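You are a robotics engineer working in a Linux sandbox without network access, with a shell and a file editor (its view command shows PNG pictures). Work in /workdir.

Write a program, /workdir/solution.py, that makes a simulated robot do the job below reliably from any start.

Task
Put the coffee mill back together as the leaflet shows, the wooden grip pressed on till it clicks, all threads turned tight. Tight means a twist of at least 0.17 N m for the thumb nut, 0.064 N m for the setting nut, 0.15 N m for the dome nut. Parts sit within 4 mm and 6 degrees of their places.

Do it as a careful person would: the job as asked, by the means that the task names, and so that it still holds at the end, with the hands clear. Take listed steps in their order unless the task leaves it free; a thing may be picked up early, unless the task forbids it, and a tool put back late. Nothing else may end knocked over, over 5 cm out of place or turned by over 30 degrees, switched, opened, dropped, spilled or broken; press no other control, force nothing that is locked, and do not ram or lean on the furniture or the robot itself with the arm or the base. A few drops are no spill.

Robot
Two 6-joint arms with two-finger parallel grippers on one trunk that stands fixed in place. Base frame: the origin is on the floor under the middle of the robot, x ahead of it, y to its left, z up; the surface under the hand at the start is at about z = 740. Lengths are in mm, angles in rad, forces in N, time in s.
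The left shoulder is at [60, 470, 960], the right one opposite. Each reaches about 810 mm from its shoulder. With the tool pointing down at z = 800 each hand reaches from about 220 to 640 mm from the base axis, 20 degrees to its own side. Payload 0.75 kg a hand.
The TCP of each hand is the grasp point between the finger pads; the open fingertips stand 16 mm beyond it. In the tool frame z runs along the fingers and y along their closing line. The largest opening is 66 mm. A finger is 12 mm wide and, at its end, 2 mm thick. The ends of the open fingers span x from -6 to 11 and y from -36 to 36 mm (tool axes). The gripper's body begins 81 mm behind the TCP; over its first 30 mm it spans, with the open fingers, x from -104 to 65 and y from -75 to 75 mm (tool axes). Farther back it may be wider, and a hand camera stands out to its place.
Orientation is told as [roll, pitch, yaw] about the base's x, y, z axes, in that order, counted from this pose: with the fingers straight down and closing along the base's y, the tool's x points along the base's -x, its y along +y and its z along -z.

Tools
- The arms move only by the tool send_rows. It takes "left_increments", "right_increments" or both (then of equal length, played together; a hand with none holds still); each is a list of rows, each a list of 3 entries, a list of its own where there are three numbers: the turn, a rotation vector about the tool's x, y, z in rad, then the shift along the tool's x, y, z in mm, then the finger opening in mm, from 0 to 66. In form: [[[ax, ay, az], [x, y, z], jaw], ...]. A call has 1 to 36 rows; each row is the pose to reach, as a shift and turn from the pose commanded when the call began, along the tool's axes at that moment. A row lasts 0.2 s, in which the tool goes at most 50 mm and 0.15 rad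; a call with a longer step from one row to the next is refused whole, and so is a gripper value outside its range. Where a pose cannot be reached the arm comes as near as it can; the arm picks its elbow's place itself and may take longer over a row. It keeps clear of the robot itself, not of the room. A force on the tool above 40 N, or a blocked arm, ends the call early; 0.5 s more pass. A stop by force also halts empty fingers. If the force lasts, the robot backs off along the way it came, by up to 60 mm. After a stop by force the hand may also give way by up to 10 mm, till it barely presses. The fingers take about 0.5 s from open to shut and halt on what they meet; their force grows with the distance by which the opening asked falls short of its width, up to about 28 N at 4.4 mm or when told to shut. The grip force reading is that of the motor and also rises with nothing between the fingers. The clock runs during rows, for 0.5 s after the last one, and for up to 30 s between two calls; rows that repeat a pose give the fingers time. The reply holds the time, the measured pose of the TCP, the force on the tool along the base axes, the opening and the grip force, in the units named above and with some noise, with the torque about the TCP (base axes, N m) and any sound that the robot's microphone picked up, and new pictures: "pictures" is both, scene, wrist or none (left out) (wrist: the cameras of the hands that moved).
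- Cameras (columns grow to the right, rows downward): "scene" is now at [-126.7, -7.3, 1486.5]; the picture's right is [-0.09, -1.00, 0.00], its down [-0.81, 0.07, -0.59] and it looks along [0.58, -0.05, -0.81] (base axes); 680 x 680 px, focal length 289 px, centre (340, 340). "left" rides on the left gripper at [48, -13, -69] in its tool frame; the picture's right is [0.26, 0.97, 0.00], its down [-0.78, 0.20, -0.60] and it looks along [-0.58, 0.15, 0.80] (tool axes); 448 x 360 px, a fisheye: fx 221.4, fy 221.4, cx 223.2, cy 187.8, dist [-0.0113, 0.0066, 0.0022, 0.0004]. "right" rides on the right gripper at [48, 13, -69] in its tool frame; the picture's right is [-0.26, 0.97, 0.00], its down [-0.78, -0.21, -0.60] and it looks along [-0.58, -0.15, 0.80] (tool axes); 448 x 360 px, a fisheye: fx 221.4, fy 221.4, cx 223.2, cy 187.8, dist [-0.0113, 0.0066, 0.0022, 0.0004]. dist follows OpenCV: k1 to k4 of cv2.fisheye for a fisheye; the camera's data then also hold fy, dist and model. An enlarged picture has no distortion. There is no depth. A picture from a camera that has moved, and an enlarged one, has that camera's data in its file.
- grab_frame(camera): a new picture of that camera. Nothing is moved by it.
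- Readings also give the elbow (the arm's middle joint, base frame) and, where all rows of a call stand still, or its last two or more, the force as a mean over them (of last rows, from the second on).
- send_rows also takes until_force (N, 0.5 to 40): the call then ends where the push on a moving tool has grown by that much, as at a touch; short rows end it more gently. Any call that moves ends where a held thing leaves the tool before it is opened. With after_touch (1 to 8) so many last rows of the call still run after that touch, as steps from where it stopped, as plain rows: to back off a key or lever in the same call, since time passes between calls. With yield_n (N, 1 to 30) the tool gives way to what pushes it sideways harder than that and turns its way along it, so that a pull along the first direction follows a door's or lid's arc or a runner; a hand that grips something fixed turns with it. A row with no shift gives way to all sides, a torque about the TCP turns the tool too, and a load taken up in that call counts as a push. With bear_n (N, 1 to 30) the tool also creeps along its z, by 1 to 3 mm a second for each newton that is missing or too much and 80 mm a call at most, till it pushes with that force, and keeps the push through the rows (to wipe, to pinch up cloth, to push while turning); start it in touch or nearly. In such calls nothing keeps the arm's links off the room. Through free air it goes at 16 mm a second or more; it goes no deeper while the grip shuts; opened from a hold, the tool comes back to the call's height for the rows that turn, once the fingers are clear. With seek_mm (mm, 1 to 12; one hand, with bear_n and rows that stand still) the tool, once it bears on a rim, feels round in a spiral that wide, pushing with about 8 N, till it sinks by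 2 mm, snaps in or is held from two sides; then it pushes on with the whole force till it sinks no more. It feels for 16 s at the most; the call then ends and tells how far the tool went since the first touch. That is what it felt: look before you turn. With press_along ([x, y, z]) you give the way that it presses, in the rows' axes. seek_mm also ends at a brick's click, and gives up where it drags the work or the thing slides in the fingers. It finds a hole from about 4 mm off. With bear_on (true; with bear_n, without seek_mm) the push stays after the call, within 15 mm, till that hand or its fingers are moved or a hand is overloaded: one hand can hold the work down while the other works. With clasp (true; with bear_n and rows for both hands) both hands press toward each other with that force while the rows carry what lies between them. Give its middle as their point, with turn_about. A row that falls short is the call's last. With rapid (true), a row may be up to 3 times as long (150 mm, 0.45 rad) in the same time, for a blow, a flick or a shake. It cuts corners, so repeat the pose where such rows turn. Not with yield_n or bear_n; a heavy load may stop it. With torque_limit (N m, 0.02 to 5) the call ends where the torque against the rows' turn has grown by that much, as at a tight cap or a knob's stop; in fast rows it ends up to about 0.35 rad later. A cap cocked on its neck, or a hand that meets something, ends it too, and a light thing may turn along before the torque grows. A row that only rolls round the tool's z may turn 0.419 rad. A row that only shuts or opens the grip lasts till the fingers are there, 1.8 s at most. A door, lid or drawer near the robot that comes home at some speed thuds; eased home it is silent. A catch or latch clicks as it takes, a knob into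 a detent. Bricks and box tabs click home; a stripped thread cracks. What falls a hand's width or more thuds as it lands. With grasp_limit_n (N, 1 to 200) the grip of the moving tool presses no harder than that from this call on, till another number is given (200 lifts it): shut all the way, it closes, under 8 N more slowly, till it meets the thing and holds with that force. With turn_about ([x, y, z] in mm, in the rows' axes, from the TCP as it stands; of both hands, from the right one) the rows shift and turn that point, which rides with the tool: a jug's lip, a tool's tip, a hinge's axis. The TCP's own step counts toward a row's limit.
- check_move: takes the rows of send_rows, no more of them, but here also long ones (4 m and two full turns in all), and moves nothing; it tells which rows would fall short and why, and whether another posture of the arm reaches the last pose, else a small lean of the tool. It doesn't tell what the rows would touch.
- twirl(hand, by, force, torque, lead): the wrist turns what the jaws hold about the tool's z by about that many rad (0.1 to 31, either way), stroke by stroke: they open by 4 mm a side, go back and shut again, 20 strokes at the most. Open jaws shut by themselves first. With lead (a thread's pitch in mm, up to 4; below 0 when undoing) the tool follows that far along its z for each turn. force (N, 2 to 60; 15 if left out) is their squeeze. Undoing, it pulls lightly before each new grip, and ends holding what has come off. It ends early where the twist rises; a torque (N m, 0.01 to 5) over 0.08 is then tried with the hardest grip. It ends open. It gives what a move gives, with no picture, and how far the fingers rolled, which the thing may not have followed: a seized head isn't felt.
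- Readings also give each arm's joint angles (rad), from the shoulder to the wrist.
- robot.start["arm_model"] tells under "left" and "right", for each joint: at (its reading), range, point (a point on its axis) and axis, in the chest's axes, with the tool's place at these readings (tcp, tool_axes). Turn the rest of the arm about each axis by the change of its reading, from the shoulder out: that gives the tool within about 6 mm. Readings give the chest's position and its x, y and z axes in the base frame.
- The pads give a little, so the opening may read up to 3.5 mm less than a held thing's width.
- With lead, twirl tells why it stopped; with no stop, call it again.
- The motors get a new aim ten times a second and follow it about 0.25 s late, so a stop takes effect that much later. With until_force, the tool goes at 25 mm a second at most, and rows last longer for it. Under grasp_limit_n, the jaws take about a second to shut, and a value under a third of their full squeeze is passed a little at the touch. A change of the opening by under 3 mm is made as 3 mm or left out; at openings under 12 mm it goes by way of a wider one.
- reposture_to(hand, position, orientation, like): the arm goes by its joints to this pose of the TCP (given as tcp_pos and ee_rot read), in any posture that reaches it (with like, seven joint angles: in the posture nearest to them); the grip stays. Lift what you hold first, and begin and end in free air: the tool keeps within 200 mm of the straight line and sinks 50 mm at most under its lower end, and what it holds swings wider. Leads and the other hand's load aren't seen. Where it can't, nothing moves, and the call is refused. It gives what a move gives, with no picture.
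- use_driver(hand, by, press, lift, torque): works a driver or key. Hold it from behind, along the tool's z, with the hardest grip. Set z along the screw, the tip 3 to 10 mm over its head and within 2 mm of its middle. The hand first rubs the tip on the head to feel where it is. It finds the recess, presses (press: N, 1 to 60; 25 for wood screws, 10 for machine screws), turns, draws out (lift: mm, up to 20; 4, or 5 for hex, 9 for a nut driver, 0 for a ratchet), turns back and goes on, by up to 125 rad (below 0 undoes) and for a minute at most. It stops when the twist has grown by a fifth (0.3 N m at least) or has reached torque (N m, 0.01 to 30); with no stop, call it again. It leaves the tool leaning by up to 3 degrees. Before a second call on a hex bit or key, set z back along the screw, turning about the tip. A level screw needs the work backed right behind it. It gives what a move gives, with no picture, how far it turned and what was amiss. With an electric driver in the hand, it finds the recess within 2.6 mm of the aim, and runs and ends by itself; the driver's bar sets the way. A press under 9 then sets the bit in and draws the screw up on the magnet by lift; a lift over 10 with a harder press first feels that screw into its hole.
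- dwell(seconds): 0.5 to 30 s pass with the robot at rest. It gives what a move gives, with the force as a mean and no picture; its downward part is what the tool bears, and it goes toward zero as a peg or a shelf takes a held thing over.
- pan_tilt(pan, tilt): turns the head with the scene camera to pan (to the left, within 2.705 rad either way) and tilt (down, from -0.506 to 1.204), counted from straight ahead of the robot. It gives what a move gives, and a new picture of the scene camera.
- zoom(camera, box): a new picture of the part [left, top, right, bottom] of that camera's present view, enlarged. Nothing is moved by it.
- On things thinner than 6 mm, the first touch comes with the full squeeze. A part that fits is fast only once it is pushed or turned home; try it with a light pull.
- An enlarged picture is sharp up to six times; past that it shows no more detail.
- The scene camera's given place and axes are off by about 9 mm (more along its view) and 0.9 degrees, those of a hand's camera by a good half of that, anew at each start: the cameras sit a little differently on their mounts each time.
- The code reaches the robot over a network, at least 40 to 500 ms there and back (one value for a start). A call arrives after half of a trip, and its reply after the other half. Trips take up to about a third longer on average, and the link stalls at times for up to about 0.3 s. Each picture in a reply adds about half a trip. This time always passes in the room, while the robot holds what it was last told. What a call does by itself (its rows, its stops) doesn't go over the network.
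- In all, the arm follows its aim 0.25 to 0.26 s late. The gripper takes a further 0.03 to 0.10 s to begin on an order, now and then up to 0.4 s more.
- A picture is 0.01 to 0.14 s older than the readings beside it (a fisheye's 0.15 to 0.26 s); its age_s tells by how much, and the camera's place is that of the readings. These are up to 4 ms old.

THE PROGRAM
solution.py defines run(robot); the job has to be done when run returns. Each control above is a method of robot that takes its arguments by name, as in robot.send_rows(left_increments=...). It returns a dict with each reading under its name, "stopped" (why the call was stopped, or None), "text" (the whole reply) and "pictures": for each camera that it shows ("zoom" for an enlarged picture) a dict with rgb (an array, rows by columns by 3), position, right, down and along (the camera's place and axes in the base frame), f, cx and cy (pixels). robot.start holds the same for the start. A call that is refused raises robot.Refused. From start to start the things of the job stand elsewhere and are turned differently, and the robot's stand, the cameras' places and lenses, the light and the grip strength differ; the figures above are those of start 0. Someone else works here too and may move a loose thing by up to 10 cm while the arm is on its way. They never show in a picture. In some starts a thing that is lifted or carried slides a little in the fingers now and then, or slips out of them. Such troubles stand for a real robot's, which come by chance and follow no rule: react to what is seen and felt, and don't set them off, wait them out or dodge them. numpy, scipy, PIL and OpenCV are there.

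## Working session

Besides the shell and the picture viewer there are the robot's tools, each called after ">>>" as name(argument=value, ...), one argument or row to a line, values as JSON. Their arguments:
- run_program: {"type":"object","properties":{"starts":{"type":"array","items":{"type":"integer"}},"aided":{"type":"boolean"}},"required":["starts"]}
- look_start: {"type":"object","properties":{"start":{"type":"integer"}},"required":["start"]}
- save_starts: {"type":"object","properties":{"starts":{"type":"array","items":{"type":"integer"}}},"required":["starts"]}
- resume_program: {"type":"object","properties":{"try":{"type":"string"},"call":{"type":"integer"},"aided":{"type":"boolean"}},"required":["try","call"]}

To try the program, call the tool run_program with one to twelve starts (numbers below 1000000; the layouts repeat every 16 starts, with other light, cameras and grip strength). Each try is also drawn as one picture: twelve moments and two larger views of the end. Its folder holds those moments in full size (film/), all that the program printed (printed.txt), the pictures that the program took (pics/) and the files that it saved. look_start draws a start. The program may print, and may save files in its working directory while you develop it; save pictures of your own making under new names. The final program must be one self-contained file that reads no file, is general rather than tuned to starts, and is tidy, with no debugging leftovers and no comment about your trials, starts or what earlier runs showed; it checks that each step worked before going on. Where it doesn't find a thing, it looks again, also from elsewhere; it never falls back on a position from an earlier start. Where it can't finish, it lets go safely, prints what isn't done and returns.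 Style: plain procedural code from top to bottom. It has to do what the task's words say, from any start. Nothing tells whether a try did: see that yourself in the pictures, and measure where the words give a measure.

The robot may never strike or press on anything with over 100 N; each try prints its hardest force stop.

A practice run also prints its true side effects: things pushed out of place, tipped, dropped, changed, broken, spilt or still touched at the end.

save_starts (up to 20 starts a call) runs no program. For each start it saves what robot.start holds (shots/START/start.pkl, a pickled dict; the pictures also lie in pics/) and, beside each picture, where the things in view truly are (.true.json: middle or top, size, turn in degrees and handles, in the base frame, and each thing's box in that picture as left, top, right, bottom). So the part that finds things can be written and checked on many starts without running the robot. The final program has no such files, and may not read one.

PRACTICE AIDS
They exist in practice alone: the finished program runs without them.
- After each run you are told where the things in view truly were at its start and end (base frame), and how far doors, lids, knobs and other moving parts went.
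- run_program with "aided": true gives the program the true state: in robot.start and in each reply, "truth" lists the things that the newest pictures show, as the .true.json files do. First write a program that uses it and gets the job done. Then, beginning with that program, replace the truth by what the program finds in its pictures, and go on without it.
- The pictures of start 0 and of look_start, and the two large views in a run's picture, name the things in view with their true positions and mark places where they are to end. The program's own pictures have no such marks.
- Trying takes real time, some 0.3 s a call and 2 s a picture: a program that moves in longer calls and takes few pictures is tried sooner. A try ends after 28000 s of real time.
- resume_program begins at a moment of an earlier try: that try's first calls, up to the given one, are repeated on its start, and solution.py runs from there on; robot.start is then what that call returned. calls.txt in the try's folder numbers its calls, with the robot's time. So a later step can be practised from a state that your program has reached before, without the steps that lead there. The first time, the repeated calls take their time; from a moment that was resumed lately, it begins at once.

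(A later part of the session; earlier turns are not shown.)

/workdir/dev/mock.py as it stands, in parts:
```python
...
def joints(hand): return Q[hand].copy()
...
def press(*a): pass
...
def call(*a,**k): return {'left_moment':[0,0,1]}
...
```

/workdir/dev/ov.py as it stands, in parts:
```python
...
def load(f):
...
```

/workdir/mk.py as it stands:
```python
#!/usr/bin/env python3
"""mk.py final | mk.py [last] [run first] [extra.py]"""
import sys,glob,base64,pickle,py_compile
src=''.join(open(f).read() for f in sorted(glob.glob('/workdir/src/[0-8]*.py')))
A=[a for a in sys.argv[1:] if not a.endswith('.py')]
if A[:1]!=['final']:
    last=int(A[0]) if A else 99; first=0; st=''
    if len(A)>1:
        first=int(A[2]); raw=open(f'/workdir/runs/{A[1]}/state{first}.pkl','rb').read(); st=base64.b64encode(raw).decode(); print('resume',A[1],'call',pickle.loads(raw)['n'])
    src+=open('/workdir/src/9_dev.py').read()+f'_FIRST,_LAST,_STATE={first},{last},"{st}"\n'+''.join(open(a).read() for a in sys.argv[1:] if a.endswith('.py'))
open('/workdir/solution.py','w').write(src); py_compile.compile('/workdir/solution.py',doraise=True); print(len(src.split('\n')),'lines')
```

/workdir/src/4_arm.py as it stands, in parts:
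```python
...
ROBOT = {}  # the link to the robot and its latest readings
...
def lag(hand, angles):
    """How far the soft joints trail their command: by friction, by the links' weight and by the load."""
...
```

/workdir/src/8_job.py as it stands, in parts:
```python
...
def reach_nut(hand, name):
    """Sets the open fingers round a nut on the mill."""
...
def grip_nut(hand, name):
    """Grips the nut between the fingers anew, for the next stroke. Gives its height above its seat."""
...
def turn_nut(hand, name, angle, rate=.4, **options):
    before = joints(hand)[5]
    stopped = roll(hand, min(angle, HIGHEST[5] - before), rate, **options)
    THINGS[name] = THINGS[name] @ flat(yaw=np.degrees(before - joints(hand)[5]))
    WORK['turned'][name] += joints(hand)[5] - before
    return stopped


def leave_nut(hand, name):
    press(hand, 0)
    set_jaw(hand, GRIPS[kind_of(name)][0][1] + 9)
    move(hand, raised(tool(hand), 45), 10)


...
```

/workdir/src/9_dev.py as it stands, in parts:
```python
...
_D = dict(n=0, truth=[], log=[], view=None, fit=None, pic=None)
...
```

```bash
cd /workdir; awk '/step 13 /,/step 15 /' runs/053_start39/log.txt | grep -v "mill\|  \.\|glide" | cut -c1-190
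```

```text
[843 1195s] ======== step 13 tightening the second thumb nut cpu 32
[869 1232s] grip_nut h=0.17 miss [-0.2  0.6 -0.  -0.4 -0.4  0.1] w 23.9
[871 1236s] NEWS send_rows ['stopped in row 6 (left hand): the torque grew by the amount asked; the commanded pose is now the measured one']
[872 1237s] turn True q6 -1.21 [-0.3 -0.1 -0.2] Mz -0.01 Fz -0.7 w 23.9
[874 1250s] NEWS send_rows ['stopped in row 29 (left hand): the torque grew by the amount asked; the commanded pose is now the measured one']
[875 1251s] turn True q6 -0.16 [-1.   0.5 -2.5] Mz 0.03 Fz 0.6 w 22.0
[877 1253s] NEWS send_rows ['stopped in row 3 (left hand): the torque grew by the amount asked; the commanded pose is now the measured one']
[878 1254s] turn True q6 -0.13 [-0.2 -0.1 -0.2] Mz 0.05 Fz -0.1 w 22.0
[881 1259s] ======== step 14 tightening the first thumb nut cpu 32
[907 1291s] grip_nut h=0.60 miss [-0.1 -0.4 -0.3 -1.  -0.5  0.4] w 23.9
[909 1294s] NEWS send_rows ['stopped in row 3 (left hand): the torque grew by the amount asked; the commanded pose is now the measured one']
[910 1294s] turn True q6 -1.69 [-0.4 -0.1 -0.1] Mz 0.0 Fz -0.1 w 23.9
[912 1305s] turn False q6 -0.30 [ 0.2 -0.1 -0.4] Mz 0.15 Fz 12.2 w 23.9
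[919 1313s] grip_nut h=0.98 miss [-0.2  0.4 -0.5 -0.8 -1.   0.1] w 23.2
[921 1315s] NEWS send_rows ['stopped in row 3 (left hand): the torque grew by the amount asked; the commanded pose is now the measured one']
[922 1316s] turn True q6 -2.27 [-0.4 -0.3 -1.1] Mz 0.0 Fz 0.8 w 22.0
[924 1328s] NEWS send_rows ['stopped in row 29 (left hand): the torque grew by the amount asked; the commanded pose is now the measured one']
[925 1329s] turn True q6 -1.25 [ 0.1 -0.5 -0.7] Mz 0.13 Fz 0.3 w 22.0
[927 1332s] NEWS send_rows ['stopped in row 3 (left hand): the torque grew by the amount asked; the commanded pose is now the measured one']
[928 1333s] turn True q6 -1.16 [-0.3 -0.2 -0.1] Mz 0.03 Fz 0.9 w 22.0
[931 1338s] ======== step 15 spacer cpu 33
```

```bash
cd /workdir; cat > dev/tight.py <<'E'
import sys,glob,pickle,re,numpy as np
for R in sorted(glob.glob('/workdir/runs/'+sys.argv[1])):
    C=pickle.load(open(R+'/calls.pkl','rb')); S={int(s):int(n) for n,s in re.findall(r'\[(\d+) \d+s\] =+ step (\d+)',open(R+'/log.txt').read())}; out=[]
    for s in (13,14,18,23):
        if s+1 not in S: continue
        o=[];prev=None
        for n,c,r in C:
            if 'left_joint angles' not in r: continue
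            q=r['left_joint angles'][-1]
            if S[s]<n<=S[s+1] and 'torque_limit' in r['k']: o.append(f"{np.degrees(q-prev):.0f}{'s' if r['stopped'] else '-'}{100*r['left_moment'][2]:.0f}")
            prev=q
        out.append(' '.join(o))
    print(R.split('start')[1],' | '.join(out))
E
python3 dev/tight.py '053*'
```

```text
22 -81s-15 -50s-17 -40s-15 | -1s-12 -16s-27 -79-12 -2s-7 -80-9 -2s-10 -51s7 -0s8 | -246s-6 -18-12 -28s-5 -80-10 -264-14 -16s-9 -4s-1 -7s-7 | -10s-16 -34s-8 -4s-5
30 -270-13 -8s-15 -41s-9 -3s-12 | -133s-14 -80-13 -8s-16 -65s-10 -2s-3 | -40s-3 -80-10 -26s-4 -11s-9 -8s-3 | -59s-5 -35s-6 -4s-1
34 -278-12 -12s-18 -27s-17 -2s-14 | -47s-12 -80-10 -6s-13 -68s-15 -12s-12 | -159s-11 -6s-5 -4s-14 | -19s-6 -33s-8 -4s-10
37 -235s-13 -33s-18 -7s-9 | -4s-26 -15s-12 -4s-14 | -25s-8 -79-19 -27s-9 -41s-13 -19s-3 | -22s-5 -27s0 -4s2
39 -50s-11 -60s-7 -2s-10 | -21s-11 -79-15 -10s-18 -59s-22 -5s-10 | -157s-10 -4s-10 -4s-6 | -14s-17 -32s-9 -3s-9
41 -24s-14 -49s-14 -3s-18 | -82s-15 -79-17 -10s-18 -80-14 -2s-24 -27s-13 -4s-20 | -148s-7 -22s-13 -15s-12 | -23s-8 -35s-15 -4s-5
42 -39s-18 -55s-11 -3s-10 | -150s-13 -79-21 -8s-20 -47s-10 -7s-5 | -265-16 -23s-9 -79-14 -26s-8 -5s-7 -8s-10 | -12s-17 -42s1 -4s-6
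43 -116s-13 -34s-15 -10s-7 | -27s-4 -80-17 -56s-14 -80-12 -4s-17 -80-33 -2s-27 -50s-5 -1s-18 | -204s-5 -4s-6 -80-11 -24s-6 -8s-3 -6s-6 | -22s-8 -43s-7 -3s-7
44 -276-6 -71s-13 -23s-11 -8s-8 | -26s-11 -79-14 -8s-16 -80-23 -2s-21 -12s-22 -2s-29 | -27s-5 -12s-10 -15s-7 | -16s-12 -37s-1 -4s-5
45 -239s-8 -30s-20 -3s-12 | -2s-9 -50s-11 -2s-5 | -263-13 -22s-6 -3s-5 -3s-5 | -22s-10 -38s-12 -7s-3
47 -16s-24 -37s-15 -2s-28 | -2s-19 -21s-11 -2s-24 | -257s-6 -28-10 -25s-5 -2s-9 -2s-8 | -15s-14 -37s-10 -4s-9
48 -27s-11 -53s-8 -2s-14 | -82s-10 -80-17 -2s-12 -80-22 -3s-17 -4s-16 -3s-16 | -188s-7 -10s-5 -27s-7 | -20s-9 -28s-8 -8s-1
```

```bash
cd /workdir && cat > dev/tight2.py <<'E'
import sys,glob,pickle,re,numpy as np
for R in sorted(glob.glob('/workdir/runs/'+sys.argv[1])):
    C=pickle.load(open(R+'/calls.pkl','rb')); S={int(s):int(n) for n,s in re.findall(r'\[(\d+) \d+s\] =+ step (\d+)',open(R+'/log.txt').read())}; S[27]=9999
    def rel(T,k):
        g=lambda n:[t for t in T if t['name']==n]
        if k<2:
            c=g('mill case') or [None]; c=c[0]
            if not c: return None
            a=np.radians(c['yaw']+90); p=np.array(c['centre'][:2])+(k*2-1)*50*np.array([-np.sin(a),np.cos(a)])
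            t=[t for t in g('thumb nut') if np.linalg.norm(p-t['centre'][:2])<8]
            return t[0]['yaw']-c['yaw'] if t else None
        a,b=g(['setting nut','dome nut'][k-2]),g('burr spindle')
        return a[0]['yaw']-b[0]['yaw'] if a and b else None
    def after(n0,k):
        for n,c,r in C:
            if n>=n0 and r.get('truth'):
                x=rel(r['truth'],k)
                if x is not None: return x
        return np.nan
    out=[]
    for k,steps in enumerate(((10,11,14,15,24),(12,13,14,15,24),(17,18,19,23,24),(22,23,24,25))):
        a0=after(S[steps[0]],k); out.append(' '.join(f"{(a0-after(S[s],k)+[180,180,100,0][k])%360-[180,180,100,0][k]:4.0f}" for s in steps[1:]))
    print(R.split('start')[1],' | '.join(out))
E
python3 dev/tight2.py '053*'; python3 -c "
import pickle
C=pickle.load(open('/workdir/runs/053_start39/calls.pkl','rb'))
T=[r for n,c,r in C if r.get('truth')][-1]['truth']
for t in T:
    if t['name'] in('thumb nut','setting nut','wooden grip'): print(t)"
```

```text
22   26   25   64   63 |  -77   70   69   69 |  -23  -13  -12  -12 |  134   19   18
30  135  135   26   26 |  117   52   52   52 |  -16   -5   -6   -6 |  110   31   30
34  107  106  -47  -73 |  147   87   87   87 |  186   -8   -8   -7 |  125  294  295
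37   16   16   14   13 |  108   11   11   10 |  -18   -7   -7   -7 |  126   33   32
39  143  141  -57  -57 |    1   88   87   87 |  188   -7   -7   -7 |  130  128  129
41  106  105  -12  -12 |   10   62   61   61 |  199   -6   -6   -6 |  133  344  344
42  112  112    7    5 |    7   77   78   77 |  -15   -7   -7   -7 |  127  323  324
43    0    0    6    5 |  -52   96   93   92 |  194   -4   -4   -2 |  142   28   27
44  107  107  -39  -40 |   81   83   83   82 |  -17   -8   -8   -8 |  123   34   35
45   16   15   42   41 |  108    9   10    9 |  -15   -7   -7   -7 |  151   40   41
47    9   10   11   10 |   -4   28   27   27 |  117   -4   -4   -6 |  160  110  110
48  111  110  -13  -13 |    3   61   58   58 |  203   -8   -7   -7 |  129   10   10
{'name': 'thumb nut', 'centre': [206.0, 11.0, 877.0], 'size': [25.0, 25.0, 13.0], 'yaw': -175.0, 'tilt': 0, 'foot_top_z': [871.0, 884.0]}
{'name': 'thumb nut', 'centre': [306.0, 10.0, 878.0], 'size': [25.0, 25.0, 13.0], 'yaw': 28.0, 'tilt': 0, 'foot_top_z': [871.0, 884.0]}
{'name': 'setting nut', 'centre': [256.0, 10.0, 889.0], 'size': [34.0, 34.0, 10.0], 'yaw': 132.0, 'tilt': 0, 'foot_top_z': [883.0, 894.0]}
{'name': 'wooden grip', 'centre': [291.0, -62.0, 920.0], 'size': [28.0, 28.0, 38.0], 'yaw': -28.0, 'tilt': 0, 'foot_top_z': [901.0, 939.0]}
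```

```bash
cd /workdir && cat > dev/tight3.py <<'E'
import sys,glob,pickle,re,numpy as np
R='/workdir/runs/'+sys.argv[1]
C=pickle.load(open(R+'/calls.pkl','rb')); S={int(s):int(n) for n,s in re.findall(r'\[(\d+) \d+s\] =+ step (\d+)',open(R+'/log.txt').read())}
print(S); last=None
for n,c,r in C:
    T=r.get('truth')
    if T and n>S[12]:
        cs=[t for t in T if t['name']=='mill case']; th=sorted([t for t in T if t['name']=='thumb nut'],key=lambda t:t['centre'][0])
        if cs and len(th)==2:
            x=np.array([(t['yaw']-cs[0]['yaw'])%360 for t in th])
            if last is None or np.abs(x-last).max()>1.5: print(n,round(r.get('t',0)),x,cs[0]['yaw'],cs[0]['centre']); last=x
E
python3 dev/tight3.py 053_start34; awk '/step 14 /,/step 16 /' runs/053_start34/log.txt | grep -v "mill\|  \.\|glide\|NEWS" | cut -c1-150
```

```text
{0: 0, 1: 55, 2: 145, 3: 277, 4: 314, 5: 333, 6: 373, 7: 418, 8: 453, 9: 511, 10: 547, 11: 664, 12: 702, 13: 811, 14: 861, 15: 911, 16: 988, 17: 1042, 18: 1156, 19: 1196, 20: 1256, 21: 1304, 22: 1342, 23: 1429, 24: 1560, 25: 1605, 26: 1617}
704 0 [300. 162.] 10.0 [254.0, 15.0, 812.0]
751 0 [ 21. 162.] 10.0 [253.0, 15.0, 812.0]
761 0 [110. 162.] 10.0 [253.0, 15.0, 812.0]
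771 0 [199. 163.] 9.0 [253.0, 16.0, 812.0]
780 0 [288. 163.] 9.0 [252.0, 16.0, 812.0]
791 0 [346. 162.] 9.0 [251.0, 16.0, 812.0]
802 0 [ 63. 163.] 8.0 [251.0, 16.0, 812.0]
814 0 [153. 163.] 8.0 [250.0, 17.0, 812.0]
845 0 [241. 162.] 8.0 [250.0, 17.0, 812.0]
863 0 [213. 163.] 8.0 [250.0, 17.0, 812.0]
894 0 [213.  43.] 8.0 [250.0, 17.0, 812.0]
913 0 [213. 316.] 8.0 [250.0, 17.0, 812.0]
988 0 [213. 319.] 8.0 [250.0, 17.0, 812.0]
1076 0 [213. 321.] 8.0 [250.0, 17.0, 812.0]
1093 0 [213. 323.] 8.0 [250.0, 17.0, 812.0]
1104 0 [213. 327.] 8.0 [249.0, 17.0, 812.0]
1126 0 [213. 331.] 8.0 [249.0, 17.0, 812.0]
1135 0 [213. 333.] 8.0 [249.0, 17.0, 812.0]
1199 0 [213. 335.] 8.0 [246.0, 19.0, 812.0]
1342 0 [213. 337.] 8.0 [246.0, 19.0, 812.0]
1410 0 [213. 339.] 8.0 [246.0, 19.0, 812.0]
1464 0 [213. 341.] 8.0 [246.0, 19.0, 812.0]
[861 1231s] ======== step 14 tightening the first thumb nut cpu 32
[885 1257s] grip_nut h=1.07 miss [ 0.3 -0.2  0.1 -0.7 -0.6 -0.3] w 22.4
[888 1261s] turn True q6 -1.41 [-0.5  1.2 -0.1] Mz -0.02 Fz 0.9 w 22.1
[890 1272s] turn False q6 -0.02 [ 0.7  1.7 -0.5] Mz 0.1 Fz 12.9 w 22.1
[899 1282s] grip_nut h=0.59 miss [ 0.1 -0.8  0.8 -1.2 -0.4  0.8] w 22.4
[902 1285s] turn True q6 -2.17 [-0.6 -0.1 -0.1] Mz -0.05 Fz 1.3 w 22.4
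[905 1296s] turn True q6 -0.99 [-1.2  2.3  0. ] Mz 0.04 Fz 0.5 w 22.4
[908 1301s] turn True q6 -0.78 [ 0.2  0.6 -0. ] Mz 0.13 Fz 0.1 w 22.4
[911 1307s] ======== step 15 spacer cpu 32
[913 1312s] locate left True 0.95/154 moved [-3.9 -0.9 -0.3] spacer [548.1 170.2 739.7] y-0 ERR[-2.9  2.2 -0.4] dy-0.0 t0.0/0
[923 1323s] take left spacer [550.  168.9 756.6] az-30/t0 miss [-0.3 -0.2  1.6  0.  -0.  -0.1] w 14.3
[924 1325s] vantage [  0. -18.   0.] [252.7  -3.4 970.4] az-67/t-0
[926 1331s] load 0.89/181 [-0.3 -1.6 -1.5  0.1  0.9  0.9] spacer [252.4  -1.6 952.4] y-37 ERR[1.4 1.3 1.4] dy0.0 t0.7/1
     x [-0.2 -0.5 -0.3 -0.3 -0.1 -0.2 -0.5 -0.3 -0.5 -0.4 -0.5 -0.4 -0.4 -0.4] 
     y [ 0.2  0.5  0.5  0.  -0.4 -0.1  0.4  0.4  0.  -0.4 -0.2 -0.6 -0.6 -0.7] 
     z [-20.  -21.4 -24.6 -25.6 -27.9 -30.2 -33.  -34.7 -36.6 -38.3 -38.8 -38.8 -38.8 -38.9] 
     F [ 1.9  2.1  1.4  1.7  1.6  1.6  2.3  0.4  2.   1.3  4.6  9.   9.6 13.4]
     x [-0.9 -0.8 -1.  -1.  -0.9 -0.9 -0.9] 
     y [-0.  -0.1 -0.  -0.2 -0.2 -0.3 -0.6] 
     z [-34.5 -36.2 -39.  -39.1 -39.2 -39.2 -39.3] 
     F [ 1.2  1.2  4.4  7.7  9.2 11.4 12.9]
[984 1386s] let_go [254.7  15.9 892.9] az-65/t1 w 14.0
[988 1392s] ======== step 16 setting nut cpu 34
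```

```bash
cd /workdir && for r in 24 33 35 36; do python3 dev/tight2.py 050_start$r; done; python3 - <<'E'
import pickle,numpy as np
np.set_printoptions(precision=2,suppress=True,linewidth=200)
C=pickle.load(open('/workdir/runs/053_start34/calls.pkl','rb'))
for n,c,r in C:
    if n in (511,546,704,814,863,894,913,988,1135,1464) or n in range(508,511):
        T=r.get('truth')
        if T: print(n,[(t['name'].split()[-1][:3],*[int(x) for x in t['centre']],int(t['yaw']),t['tilt']) for t in T if t['name'] in('mill case','top board','red hopper','iron bridge','thumb nut','burr spindle')])
for n,c,r in C:
    if 884<n<910 and 'left_moment' in r: print(n,c[:4],r['t'],r['left_joint angles'][-1],r['left_tcp_pos'],r['left_force'],r['left_moment'],r['left_width'],r['left_grip_force'],bool(r['stopped']))
E
```

```text
24  139  139    6    6 |   82   63   63   62 |  135   -7   -8   -8 |  125  352  353
33  109  109    0   -2 |  124   75   76   75 |  139   -7   -8   -8 |  131   18   18
35  112  112   23   23 |   83   57   57   56 |  -18   -7   -7   -7 |   84   41   41
36   21   20   31   31 |  107   59   59   59 |  201   -7   -7   -7 |  134  262  261
511 [('cas', 257, 11, 812, 6, 0), ('boa', 258, 12, 829, -174, 0), ('spi', 257, 11, 867, -31, 0), ('hop', 258, 12, 849, 33, 0), ('bri', 257, 10, 868, -174, 0), ('nut', 426, 77, 746, -59, 0), ('nut', 384, 157, 746, -74, 0)]
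704 [('cas', 254, 15, 812, 10, 0), ('boa', 254, 16, 829, -170, 0), ('spi', 255, 14, 867, -27, 0), ('hop', 254, 16, 849, 37, 0), ('bri', 254, 15, 868, -170, 0), ('nut', 204, 7, 883, -50, 0), ('nut', 303, 24, 878, 172, 0)]
814 [('cas', 250, 17, 812, 8, 0), ('boa', 251, 18, 829, -172, 0), ('spi', 252, 16, 867, -28, 0), ('hop', 251, 17, 849, 35, 0), ('bri', 251, 16, 868, -172, 0), ('nut', 201, 10, 878, 161, 0), ('nut', 300, 24, 878, 171, 0)]
863 [('cas', 250, 17, 812, 8, 0), ('boa', 251, 18, 829, -172, 0), ('spi', 251, 16, 867, -28, 0), ('hop', 251, 17, 849, 35, 0), ('bri', 250, 16, 868, -172, 0), ('nut', 201, 10, 877, -139, 0), ('nut', 300, 24, 878, 171, 0)]
894 [('cas', 250, 17, 812, 8, 0), ('boa', 251, 18, 829, -172, 0), ('spi', 252, 16, 867, -28, 0), ('hop', 252, 17, 849, 34, 0), ('bri', 251, 16, 868, -172, 0), ('nut', 201, 10, 877, -139, 0), ('nut', 300, 24, 878, 51, 0)]
913 [('cas', 250, 17, 812, 8, 0), ('boa', 251, 18, 829, -172, 0), ('spi', 252, 16, 867, -28, 0), ('hop', 252, 17, 849, 34, 0), ('bri', 251, 16, 868, -172, 0), ('nut', 201, 10, 877, -139, 0), ('nut', 300, 24, 878, -36, 0)]
988 [('cas', 250, 17, 812, 8, 0), ('boa', 251, 18, 829, -172, 0), ('spi', 252, 15, 867, -29, 0), ('hop', 252, 17, 849, 34, 0), ('bri', 251, 16, 868, -172, 0), ('nut', 201, 10, 877, -139, 0), ('nut', 300, 23, 878, -33, 0)]
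1135 [('cas', 249, 17, 812, 8, 0), ('boa', 249, 18, 829, -172, 0), ('spi', 249, 17, 867, -36, 0), ('hop', 250, 18, 849, 35, 0), ('bri', 249, 17, 868, -172, 0), ('nut', 199, 11, 877, -139, 0), ('nut', 298, 24, 878, -19, 0)]
1464 [('cas', 246, 19, 812, 8, 0), ('boa', 247, 20, 829, -172, 0), ('spi', 247, 18, 867, 150, 0), ('hop', 248, 19, 849, 35, 0), ('bri', 247, 18, 868, -172, 0), ('nut', 197, 12, 877, -139, 0), ('nut', 296, 25, 878, -11, 0)]
885 send 1256.6 2.225 [294.2, 15.8, 896.5] [0.3, -1.4, 0.0] [0.03, 0.21, -0.05] 22.4 28.1 False
886 send 1257.8 2.225 [294.1, 15.6, 896.3] [2.1, -4.7, 11.8] [0.07, 0.11, -0.06] 22.4 28.0 False
887 send 1260.5 1.407 [293.6, 16.7, 896.2] [1.3, -0.5, 1.3] [0.23, 0.0, -0.12] 22.1 28.0 True
888 repo 1261.3 1.408 [293.6, 16.8, 896.2] [-0.8, 1.2, 0.9] [0.04, 0.04, -0.02] 22.1 28.4 False
889 send 1262.6 1.408 [293.5, 16.5, 896.0] [0.6, -2.6, 12.7] [0.16, 0.16, -0.02] 22.1 27.7 False
890 send 1272.1 0.019 [294.2, 18.2, 895.4] [1.5, -3.3, 12.9] [0.18, 0.03, 0.1] 22.1 28.5 False
891 send 1273.3 0.016 [294.3, 18.4, 895.5] [-0.4, 1.0, -0.7] [0.12, -0.08, 0.06] 22.1 28.0 False
892 send 1274.4 0.016 [294.3, 18.3, 895.6] [-0.5, 0.8, -1.3] [-0.05, -0.02, 0.0] 33.2 0.1 False
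893 send 1276.3 2.108 [294.5, 17.7, 895.5] [-0.3, -0.3, -0.5] [-0.03, -0.02, -0.07] 33.2 0.1 False
895 send 1277.6 2.253 [294.0, 17.8, 895.6] [0.5, -0.1, -0.1] [0.0, 0.03, -0.02] 33.2 0.1 False
896 send 1278.5 2.257 [294.7, 15.5, 895.8] [1.3, -2.9, -0.1] [0.06, -0.01, -0.06] 33.2 0.2 False
897 send 1279.3 2.262 [294.1, 17.1, 896.4] [-2.1, 4.1, -0.3] [-0.04, -0.03, -0.05] 33.2 0.1 False
898 send 1280.3 2.262 [294.6, 15.6, 896.7] [-0.2, -0.3, 0.1] [0.03, -0.02, 0.01] 33.2 0.0 False
899 send 1281.5 2.262 [294.2, 15.2, 896.8] [-0.7, 1.8, -0.2] [-0.02, -0.1, 0.04] 22.4 28.0 False
900 send 1282.8 2.262 [294.1, 15.1, 896.6] [0.9, -1.1, 9.4] [-0.03, -0.06, -0.01] 22.4 27.7 False
901 send 1284.0 2.166 [293.5, 15.0, 896.5] [1.9, -2.4, 1.6] [0.1, -0.01, -0.13] 22.4 28.5 True
902 repo 1284.8 2.171 [293.5, 15.0, 896.5] [0.9, -0.3, 1.3] [0.13, 0.08, -0.05] 22.4 28.3 False
903 send 1286.1 2.169 [293.4, 15.0, 896.3] [-1.2, 0.1, 10.4] [-0.01, -0.02, -0.04] 22.4 27.8 False
904 send 1295.2 0.983 [292.1, 17.3, 896.1] [0.6, 0.0, 1.5] [0.05, -0.1, -0.15] 22.4 28.1 True
905 repo 1296.1 0.988 [292.1, 17.3, 896.2] [-0.6, -0.9, 0.5] [0.14, -0.04, 0.04] 22.4 27.5 False
906 send 1297.3 0.988 [292.0, 17.2, 895.9] [-0.5, 1.3, 8.5] [-0.16, -0.06, 0.07] 22.4 27.8 False
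907 send 1300.5 0.775 [292.2, 17.7, 895.9] [1.3, -2.5, 3.6] [0.24, 0.03, -0.12] 22.4 28.1 True
908 repo 1301.4 0.777 [292.2, 17.8, 895.9] [-1.7, 1.4, 0.1] [0.03, -0.01, 0.13] 22.4 27.9 False
909 send 1302.7 0.777 [292.1, 17.8, 895.9] [-0.2, 0.0, -0.5] [-0.06, 0.01, -0.09] 22.4 28.3 False
```

```bash
cd /workdir && cat > dev/x_probe.py <<'E'

def _rel():
    call('zoom', camera='scene', box=[250., 380., 430., 560.]); T = _D['truth']
    cs = [t for t in T if t['name'] == 'mill case']; th = sorted([t for t in T if t['name'] == 'thumb nut'], key=lambda t: t['centre'][0])
    return [int((t['yaw'] - cs[0]['yaw']) % 360) for t in th] if cs else None
def _main(robot):
    hand = 'left'
    for name in ('thumb', 'thumb 2'):
        reach_nut(hand, name); grip_nut(hand, name); out = [_rel()]; q0 = joints(hand)[5]; press(hand, 5)
        for i in range(14):
            turn_nut(hand, name, .1, .04); m = call('dwell', seconds=1.5)['left_moment'][2]
            out.append(f'{np.degrees(joints(hand)[5] - q0):.0f}:{m:.2f}{_rel()}')
        leave_nut(hand, name); out.append(_rel())
        for _ in range(3): call('dwell', seconds=30); out.append(_rel())
        print(name, *out)
E
./mk.py 19 053_start34 19 dev/x_probe.py
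```

```text
resume 053_start34 call 1196
2212 lines
```

>>> resume_program(
  try="053_start34",
  call=1196,
  aided=true,
)

```text
start 34: the program ran to its end; ended at 1920 s after 130 calls; force stops 0; side effects: none; picture: runs/054_start34/film.png
truly, at the start (base frame, mm): mill case middle [613.0, -55.0, 812.0], turned -96.0 degrees; grounds tray middle [397.0, 10.0, 757.0], turned -90.0 degrees; top board middle [652.0, 161.0, 754.0], turned -74.0 degrees; burr ring middle [575.0, -182.0, 752.0], turned -120.0 degrees; burr spindle middle [554.0, -264.0, 797.0], turned -82.0 degrees; red hopper middle [676.0, -207.0, 756.0], turned -84.0 degrees; iron bridge middle [498.0, -115.0, 753.0], turned -96.0 degrees; white spacer middle [551.0, 168.0, 746.0], turned -92.0 degrees; mill crank middle [444.0, -109.0, 761.0], turned -96.0 degrees; brass collar middle [466.0, -366.0, 744.0], turned -89.0 degrees; thumb nut middle [426.0, 77.0, 746.0], turned -59.0 degrees; thumb nut middle [331.0, 108.0, 746.0], turned -122.0 degrees; setting nut middle [552.0, 273.0, 745.0], turned -106.0 degrees; dome nut middle [445.0, -201.0, 749.0], turned -108.0 degrees; wooden grip middle [578.0, -353.0, 759.0], turned -110.0 degrees; bridge rest middle [471.0, -112.0, 745.0], turned -96.0 degrees
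truly, at the end (base frame, mm): mill case middle [249.0, 22.0, 812.0], turned 6.0 degrees; grounds tray middle [251.0, 9.0, 767.0], turned 6.0 degrees; top board middle [250.0, 23.0, 829.0], turned -174.0 degrees; red hopper middle [250.0, 22.0, 849.0], turned 32.0 degrees; iron bridge middle [250.0, 21.0, 868.0], turned -175.0 degrees; white spacer middle [249.0, 22.0, 877.0], turned -138.0 degrees; mill crank middle [444.0, -109.0, 761.0], turned -96.0 degrees; brass collar middle [466.0, -366.0, 744.0], turned -89.0 degrees; thumb nut middle [199.0, 17.0, 877.0], turned -141.0 degrees; thumb nut middle [299.0, 27.0, 877.0], turned -85.0 degrees; setting nut middle [249.0, 22.0, 889.0], turned -157.0 degrees; dome nut middle [445.0, -201.0, 749.0], turned -108.0 degrees; wooden grip middle [578.0, -353.0, 759.0], turned -110.0 degrees; bridge rest middle [471.0, -112.0, 745.0], turned -96.0 degrees
thumb [213, 336] 5:0.02[213, 336] 11:0.09[213, 332] 17:0.09[213, 327] 23:0.13[213, 321] 29:-0.01[213, 316] 34:0.10[213, 311] 40:0.04[213, 305] 45:0.14[213, 300] 51:0.04[213, 294] 57:0.15[213, 288] 63:0.13[213, 283] 69:0.11[213, 278] 74:0.26[213, 273] 79:0.34[213, 269] [213, 269] [213, 269] [213, 269] [213, 269]
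ore), rate, **options)
  File "solution.py", line 855, in roll
    stopped = send(hand, [start + np.eye(6)[5] * angle * (i + 1) / count for i in range(count)], **options)
  File "solution.py", line 2042, in <lambda>
    old = _G[name]; _G[name] = lambda *a, **k: f(old, *a, **k)
                                               ~^^^^^^^^^^^^^^
  File "solution.py", line 2141, in _
    r = old(hand, *a, **k); _D['log'][-1][2].update(hand=hand, cmd=ARMS[hand]['command'].copy(), q=joints(hand)); return r
  File "solution.py", line 775, in send
    raise Mishap(reply['stopped'])
<run_path>.Mishap: stopped in row 3 (left hand): the held thing left the tool; the commanded pose is now the measured one

calls 1326 cpu 3 MB 152
```

```bash
cd /workdir; python3 - <<'E'
import pickle,numpy as np
C=pickle.load(open('/workdir/runs/054_start34/calls.pkl','rb'))
for n,c,r in C:
    if 'left_moment' in r and r['left_width']<26: print(n,c[:4],round(np.degrees(r['left_joint angles'][-1])),r['left_tcp_pos'],r['left_force'],r['left_moment'],r['left_width'])
E
```

```text
1225 send 121 [289.7, 18.7, 896.0] [1.3, -0.5, -0.2] [-0.04, -0.14, 0.01] 22.7
1227 send 120 [289.7, 18.6, 895.9] [1.3, -4.1, 6.3] [0.1, 0.14, 0.02] 22.7
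1228 send 115 [289.5, 18.5, 895.8] [-0.1, 0.3, 2.4] [-0.05, -0.02, 0.19] 22.1
1229 dwel 115 [289.6, 18.6, 895.8] [-0.3, 0.9, 3.0] [-0.01, 0.09, 0.02] 22.1
1231 send 110 [289.6, 18.7, 895.7] [-0.8, -0.4, 4.3] [0.11, 0.02, 0.19] 22.1
1232 dwel 109 [289.7, 18.7, 895.7] [-0.6, -0.8, 5.9] [0.05, -0.06, 0.09] 22.1
1234 send 104 [289.6, 18.7, 895.6] [-1.1, 0.8, 5.1] [0.0, 0.05, 0.19] 22.1
1235 dwel 104 [289.6, 18.7, 895.7] [-0.3, -1.1, 6.4] [0.18, 0.11, 0.09] 22.1
1237 send 98 [289.6, 18.7, 895.6] [1.2, -4.2, 7.1] [0.03, 0.05, 0.18] 22.1
1238 dwel 98 [289.6, 18.8, 895.6] [1.5, -3.5, 5.7] [0.01, 0.0, 0.13] 22.1
1240 send 92 [289.5, 18.8, 895.5] [-0.6, 1.3, 5.2] [0.01, -0.01, 0.26] 22.1
1241 dwel 92 [289.5, 18.9, 895.5] [-0.8, 0.0, 4.3] [-0.04, -0.04, -0.01] 22.1
1243 send 87 [289.5, 18.9, 895.5] [0.0, -0.8, 5.4] [0.0, 0.08, 0.24] 22.1
1244 dwel 87 [289.5, 18.9, 895.5] [0.4, -0.7, 5.7] [-0.07, 0.08, 0.1] 22.1
1246 send 81 [289.4, 19.0, 895.5] [0.7, -1.6, 5.3] [0.1, -0.03, 0.21] 22.1
1247 dwel 81 [289.4, 19.0, 895.5] [0.7, -1.6, 4.5] [0.1, 0.05, 0.04] 22.1
1249 send 75 [289.3, 18.9, 895.5] [-0.9, -0.8, 2.9] [-0.01, -0.03, 0.34] 22.1
1250 dwel 75 [289.3, 18.9, 895.5] [0.1, 0.4, 3.2] [0.05, 0.01, 0.14] 22.1
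1252 send 69 [289.3, 19.1, 895.5] [-1.4, 2.1, 2.6] [-0.07, -0.03, 0.15] 22.4
1253 dwel 69 [289.4, 19.0, 895.5] [-1.6, -0.2, 4.5] [-0.06, 0.07, 0.04] 22.4
1255 send 64 [289.3, 19.1, 895.4] [-1.7, 1.7, 2.5] [0.03, -0.09, 0.29] 22.4
1256 dwel 63 [289.3, 19.1, 895.4] [-0.8, 1.9, 2.1] [0.05, 0.0, 0.15] 22.4
1258 send 59 [289.4, 19.1, 895.3] [-0.5, 0.1, 6.3] [0.06, 0.05, 0.38] 22.4
1259 dwel 58 [289.4, 19.1, 895.3] [-1.8, 1.3, 5.4] [-0.03, 0.01, 0.13] 22.4
1261 send 52 [289.4, 19.2, 895.3] [0.0, 0.3, 2.8] [-0.15, 0.05, 0.23] 22.4
1262 dwel 52 [289.3, 19.3, 895.3] [-0.7, 1.3, 2.3] [-0.11, 0.04, 0.11] 22.4
1264 send 47 [289.4, 19.3, 895.3] [0.1, -1.5, 4.1] [0.01, 0.08, 0.45] 22.4
1265 dwel 47 [289.3, 19.3, 895.3] [0.2, -0.8, 3.4] [-0.01, 0.0, 0.26] 22.4
1267 send 42 [289.2, 19.6, 895.3] [-0.7, 0.7, 4.7] [0.02, -0.06, 0.47] 22.4
1268 dwel 41 [289.2, 19.5, 895.3] [-0.8, 2.3, 3.6] [-0.11, 0.02, 0.34] 22.4
1270 send 41 [289.3, 19.6, 895.4] [0.8, -2.2, 1.5] [0.11, -0.02, 0.1] 22.4
1304 send 130 [188.8, 4.7, 897.2] [-0.1, 0.1, 0.7] [0.11, 0.1, 0.08] 22.7
1306 send 130 [188.7, 4.7, 897.2] [-0.1, 1.5, 2.8] [-0.14, 0.03, 0.04] 22.7
1307 send 125 [188.0, 4.3, 897.2] [-0.7, -0.6, 5.6] [0.15, -0.05, 0.36] 23.0
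1308 dwel 125 [188.0, 4.3, 897.2] [0.3, -0.5, 5.3] [0.02, 0.02, 0.36] 23.0
1310 send 120 [187.2, 3.7, 897.3] [-0.4, -1.6, 3.1] [-0.12, -0.03, 0.38] 23.2
1311 dwel 119 [187.0, 4.0, 897.3] [-1.9, -0.2, 2.4] [-0.07, 0.03, 0.2] 23.2
1313 send 114 [181.1, 2.2, 896.5] [-1.9, -2.9, 3.3] [-0.19, -0.04, 0.29] 16.5
1314 dwel 113 [181.0, 2.8, 896.6] [-2.1, -0.7, 2.2] [-0.14, -0.03, 0.13] 16.5
1316 send 107 [179.0, 3.2, 896.4] [-3.4, -1.6, 6.0] [-0.12, -0.01, -0.02] 12.7
1317 dwel 107 [178.8, 3.2, 896.4] [-4.0, -1.5, 4.9] [0.06, 0.03, -0.02] 12.4
1319 send 102 [177.5, 4.0, 896.3] [-4.6, 2.6, 8.7] [0.04, -0.08, 0.03] 10.3
1320 dwel 101 [177.4, 4.0, 896.3] [-4.6, 1.4, 7.7] [0.15, 0.02, 0.03] 10.0
1322 send 96 [176.8, 4.2, 896.5] [-4.9, 2.9, 7.3] [-0.05, 0.04, 0.13] 8.6
1323 dwel 96 [176.8, 4.2, 896.6] [-3.1, 0.4, 7.7] [0.11, 0.07, 0.08] 8.4
1325 send 91 [177.0, 2.8, 896.7] [0.0, -2.3, 0.3] [0.07, 0.05, -0.05] 0.0
1326 repo 91 [177.0, 2.8, 896.7] [-0.5, 0.1, -0.6] [-0.07, 0.01, 0.01] 0.0
```

```bash
cd /workdir
python3 - <<'E'
import pickle,numpy as np,re,glob
np.set_printoptions(precision=3,suppress=True,linewidth=200)
for R in sorted(glob.glob('/workdir/runs/053*')):
    C=pickle.load(open(R+'/calls.pkl','rb')); S={int(s):int(n) for n,s in re.findall(r'\[(\d+) \d+s\] =+ step (\d+)',open(R+'/log.txt').read())}
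    a=np.array([r['left_moment'][2] for n,c,r in C if S[6]<n<S[8] and 'left_moment' in r])
    b=np.array([r['right_moment'][2] for n,c,r in C if S[10]<n<S[14] and 'left_moment' in r])
    E=[r for n,c,r in C if S[10]<n<S[13] and 'torque_limit' in r['k'] and not r['stopped']]
    e=np.array([r['left_moment'][2] for r in E]); lag=np.array([1000*(r['cmd'][5]-r['q'][5]) for r in E if 'cmd' in r])
    st=sum(1 for n,c,r in C if S[10]<n<S[13] and 'torque_limit' in r['k'] and r['stopped'])
    print(R[-2:],f'rest L {a.mean():.3f}+-{a.std():.3f} ac{np.corrcoef(a[1:],a[:-1])[0,1]:.2f} R {b.mean():.3f}+-{b.std():.3f} | stroke ends {e.mean():.3f}+-{e.std():.3f} lag {lag.mean():.1f}+-{lag.std():.1f} stops {st} grip {max(r.get("left_grip_force",0) for n,c,r in C):.0f}')
C=pickle.load(open('/workdir/runs/054_start34/calls.pkl','rb'))
exec(open('/workdir/dev/lib.py').read())
o=[]
for n,c,r in C:
    if 'left_moment' in r and 1225<n<1313 and r['left_width']<26:
        ROBOT['now']=r
        if 'cmd' in r: cmd=r['cmd']
        o.append(f"{c[0]}{1000*(cmd[5]-joints('left')[5]):.1f}/{r['left_moment'][2]}")
print(*o)
E
```

```text
22 rest L -0.002+-0.019 ac0.21 R 0.001+-0.022 | stroke ends 0.071+-0.027 lag 11.4+-2.9 stops 0 grip 29
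30 rest L -0.009+-0.020 ac0.18 R 0.001+-0.021 | stroke ends 0.058+-0.019 lag 13.4+-3.2 stops 0 grip 30
34 rest L 0.000+-0.017 ac0.04 R 0.003+-0.020 | stroke ends 0.077+-0.019 lag 12.8+-3.6 stops 0 grip 29
37 rest L 0.001+-0.023 ac0.03 R 0.000+-0.019 | stroke ends 0.079+-0.019 lag 12.2+-3.8 stops 0 grip 30
39 rest L 0.000+-0.018 ac0.11 R -0.003+-0.020 | stroke ends 0.061+-0.027 lag 11.8+-3.3 stops 0 grip 34
41 rest L 0.002+-0.021 ac-0.03 R -0.001+-0.020 | stroke ends 0.085+-0.024 lag 10.6+-3.7 stops 0 grip 34
42 rest L -0.000+-0.020 ac0.17 R -0.003+-0.022 | stroke ends 0.086+-0.024 lag 12.9+-2.6 stops 0 grip 31
43 rest L -0.005+-0.019 ac0.11 R 0.000+-0.021 | stroke ends 0.086+-0.029 lag 11.8+-3.8 stops 0 grip 34
44 rest L 0.001+-0.017 ac0.03 R -0.003+-0.020 | stroke ends 0.079+-0.023 lag 11.3+-3.6 stops 0 grip 29
45 rest L 0.002+-0.023 ac0.03 R -0.002+-0.021 | stroke ends 0.075+-0.025 lag 11.2+-3.7 stops 0 grip 33
47 rest L 0.003+-0.020 ac0.06 R -0.001+-0.020 | stroke ends 0.084+-0.030 lag 9.9+-3.6 stops 0 grip 34
48 rest L -0.001+-0.019 ac0.04 R -0.003+-0.022 | stroke ends 0.079+-0.015 lag 14.2+-3.2 stops 0 grip 34
s0.1/0.02 s9.9/0.19 d5.5/0.02 s7.4/0.19 d4.1/0.09 s11.4/0.19 d4.5/0.09 s10.3/0.18 d1.7/0.13 s11.1/0.26 d-0.1/-0.01 s17.7/0.24 d7.7/0.1 s11.6/0.21 d5.2/0.04 s14.1/0.34 d6.9/0.14 s5.7/0.15 d4.6/0.04 s13.2/0.29 d1.9/0.15 s20.3/0.38 d7.2/0.13 s9.4/0.23 d4.3/0.11 s22.6/0.45 d11.9/0.26 s20.2/0.47 d14.2/0.34 s-0.3/0.1 s2.9/0.08 s0.2/0.04 s18.2/0.36 d16.2/0.36 s20.8/0.38 d9.9/0.2
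```

```bash
cd /workdir; for r in runs/02[5-9]* runs/03* runs/04[0-7]*; do echo "$r $(wc -l < $r/calls.txt) $(wc -l < $r/printed.txt) $(grep -il 'thumb' $r/printed.txt | wc -l)"; done | tr '\n' ';'; cat dev/nuts.py
```

```text
runs/025_start9 283 76 0;runs/026_start9 302 32 1;runs/027_start9 308 18 1;runs/028_start9 344 18 1;runs/029_start9 373 28 1;runs/030_start9 407 45 1;runs/031_start9 449 39 1;runs/032_start9 400 36 0;runs/033_start9 495 49 0;runs/034_start9 581 28 0;runs/035_start9 717 63 0;runs/036_start9 631 66 0;runs/037_start9 837 44 0;runs/038_start9 894 44 0;runs/039_start9 956 55 0;runs/040_start9 973 45 0;runs/041_start9 733 3 0;runs/042_start9 800 12 0;runs/043_start0 289 3 0;runs/043_start4 147 3 0;runs/043_start9 93 3 1;runs/044_start0 675 1 0;runs/044_start1 106 3 1;runs/044_start4 606 3 1;runs/044_start9 115 3 1;runs/045_start0 769 3 1;runs/045_start1 141 3 1;runs/045_start4 101 3 1;runs/045_start5 70 21 1;runs/045_start7 940 3 1;runs/045_start9 402 3 1;runs/046_start1 796 7 1;runs/046_start4 1106 8 1;runs/046_start5 1204 8 0;runs/046_start9 2309 7 1;runs/047_start9 1814 48 1;"""nuts.py RUN from to kind: true turn of nuts against their rods at each picture"""
import sys,pickle,numpy as np
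C=pickle.load(open(f'/workdir/runs/{sys.argv[1]}/calls.pkl','rb'))
a,b=int(sys.argv[2]),int(sys.argv[3]); kinds=sys.argv[4:]
for n,c,r in C:
    if a<=n<=b and r.get('truth'):
        T=r['truth']
        print(n,' | '.join(f"{t['name'].split()[0][:3]}{t['name'].split()[-1][:3]} {t['centre'][0]:.0f},{t['centre'][1]:.0f},{t['centre'][2]:.1f} y{t['yaw']}" for t in T if any(k in t['name'] for k in kinds)))
```

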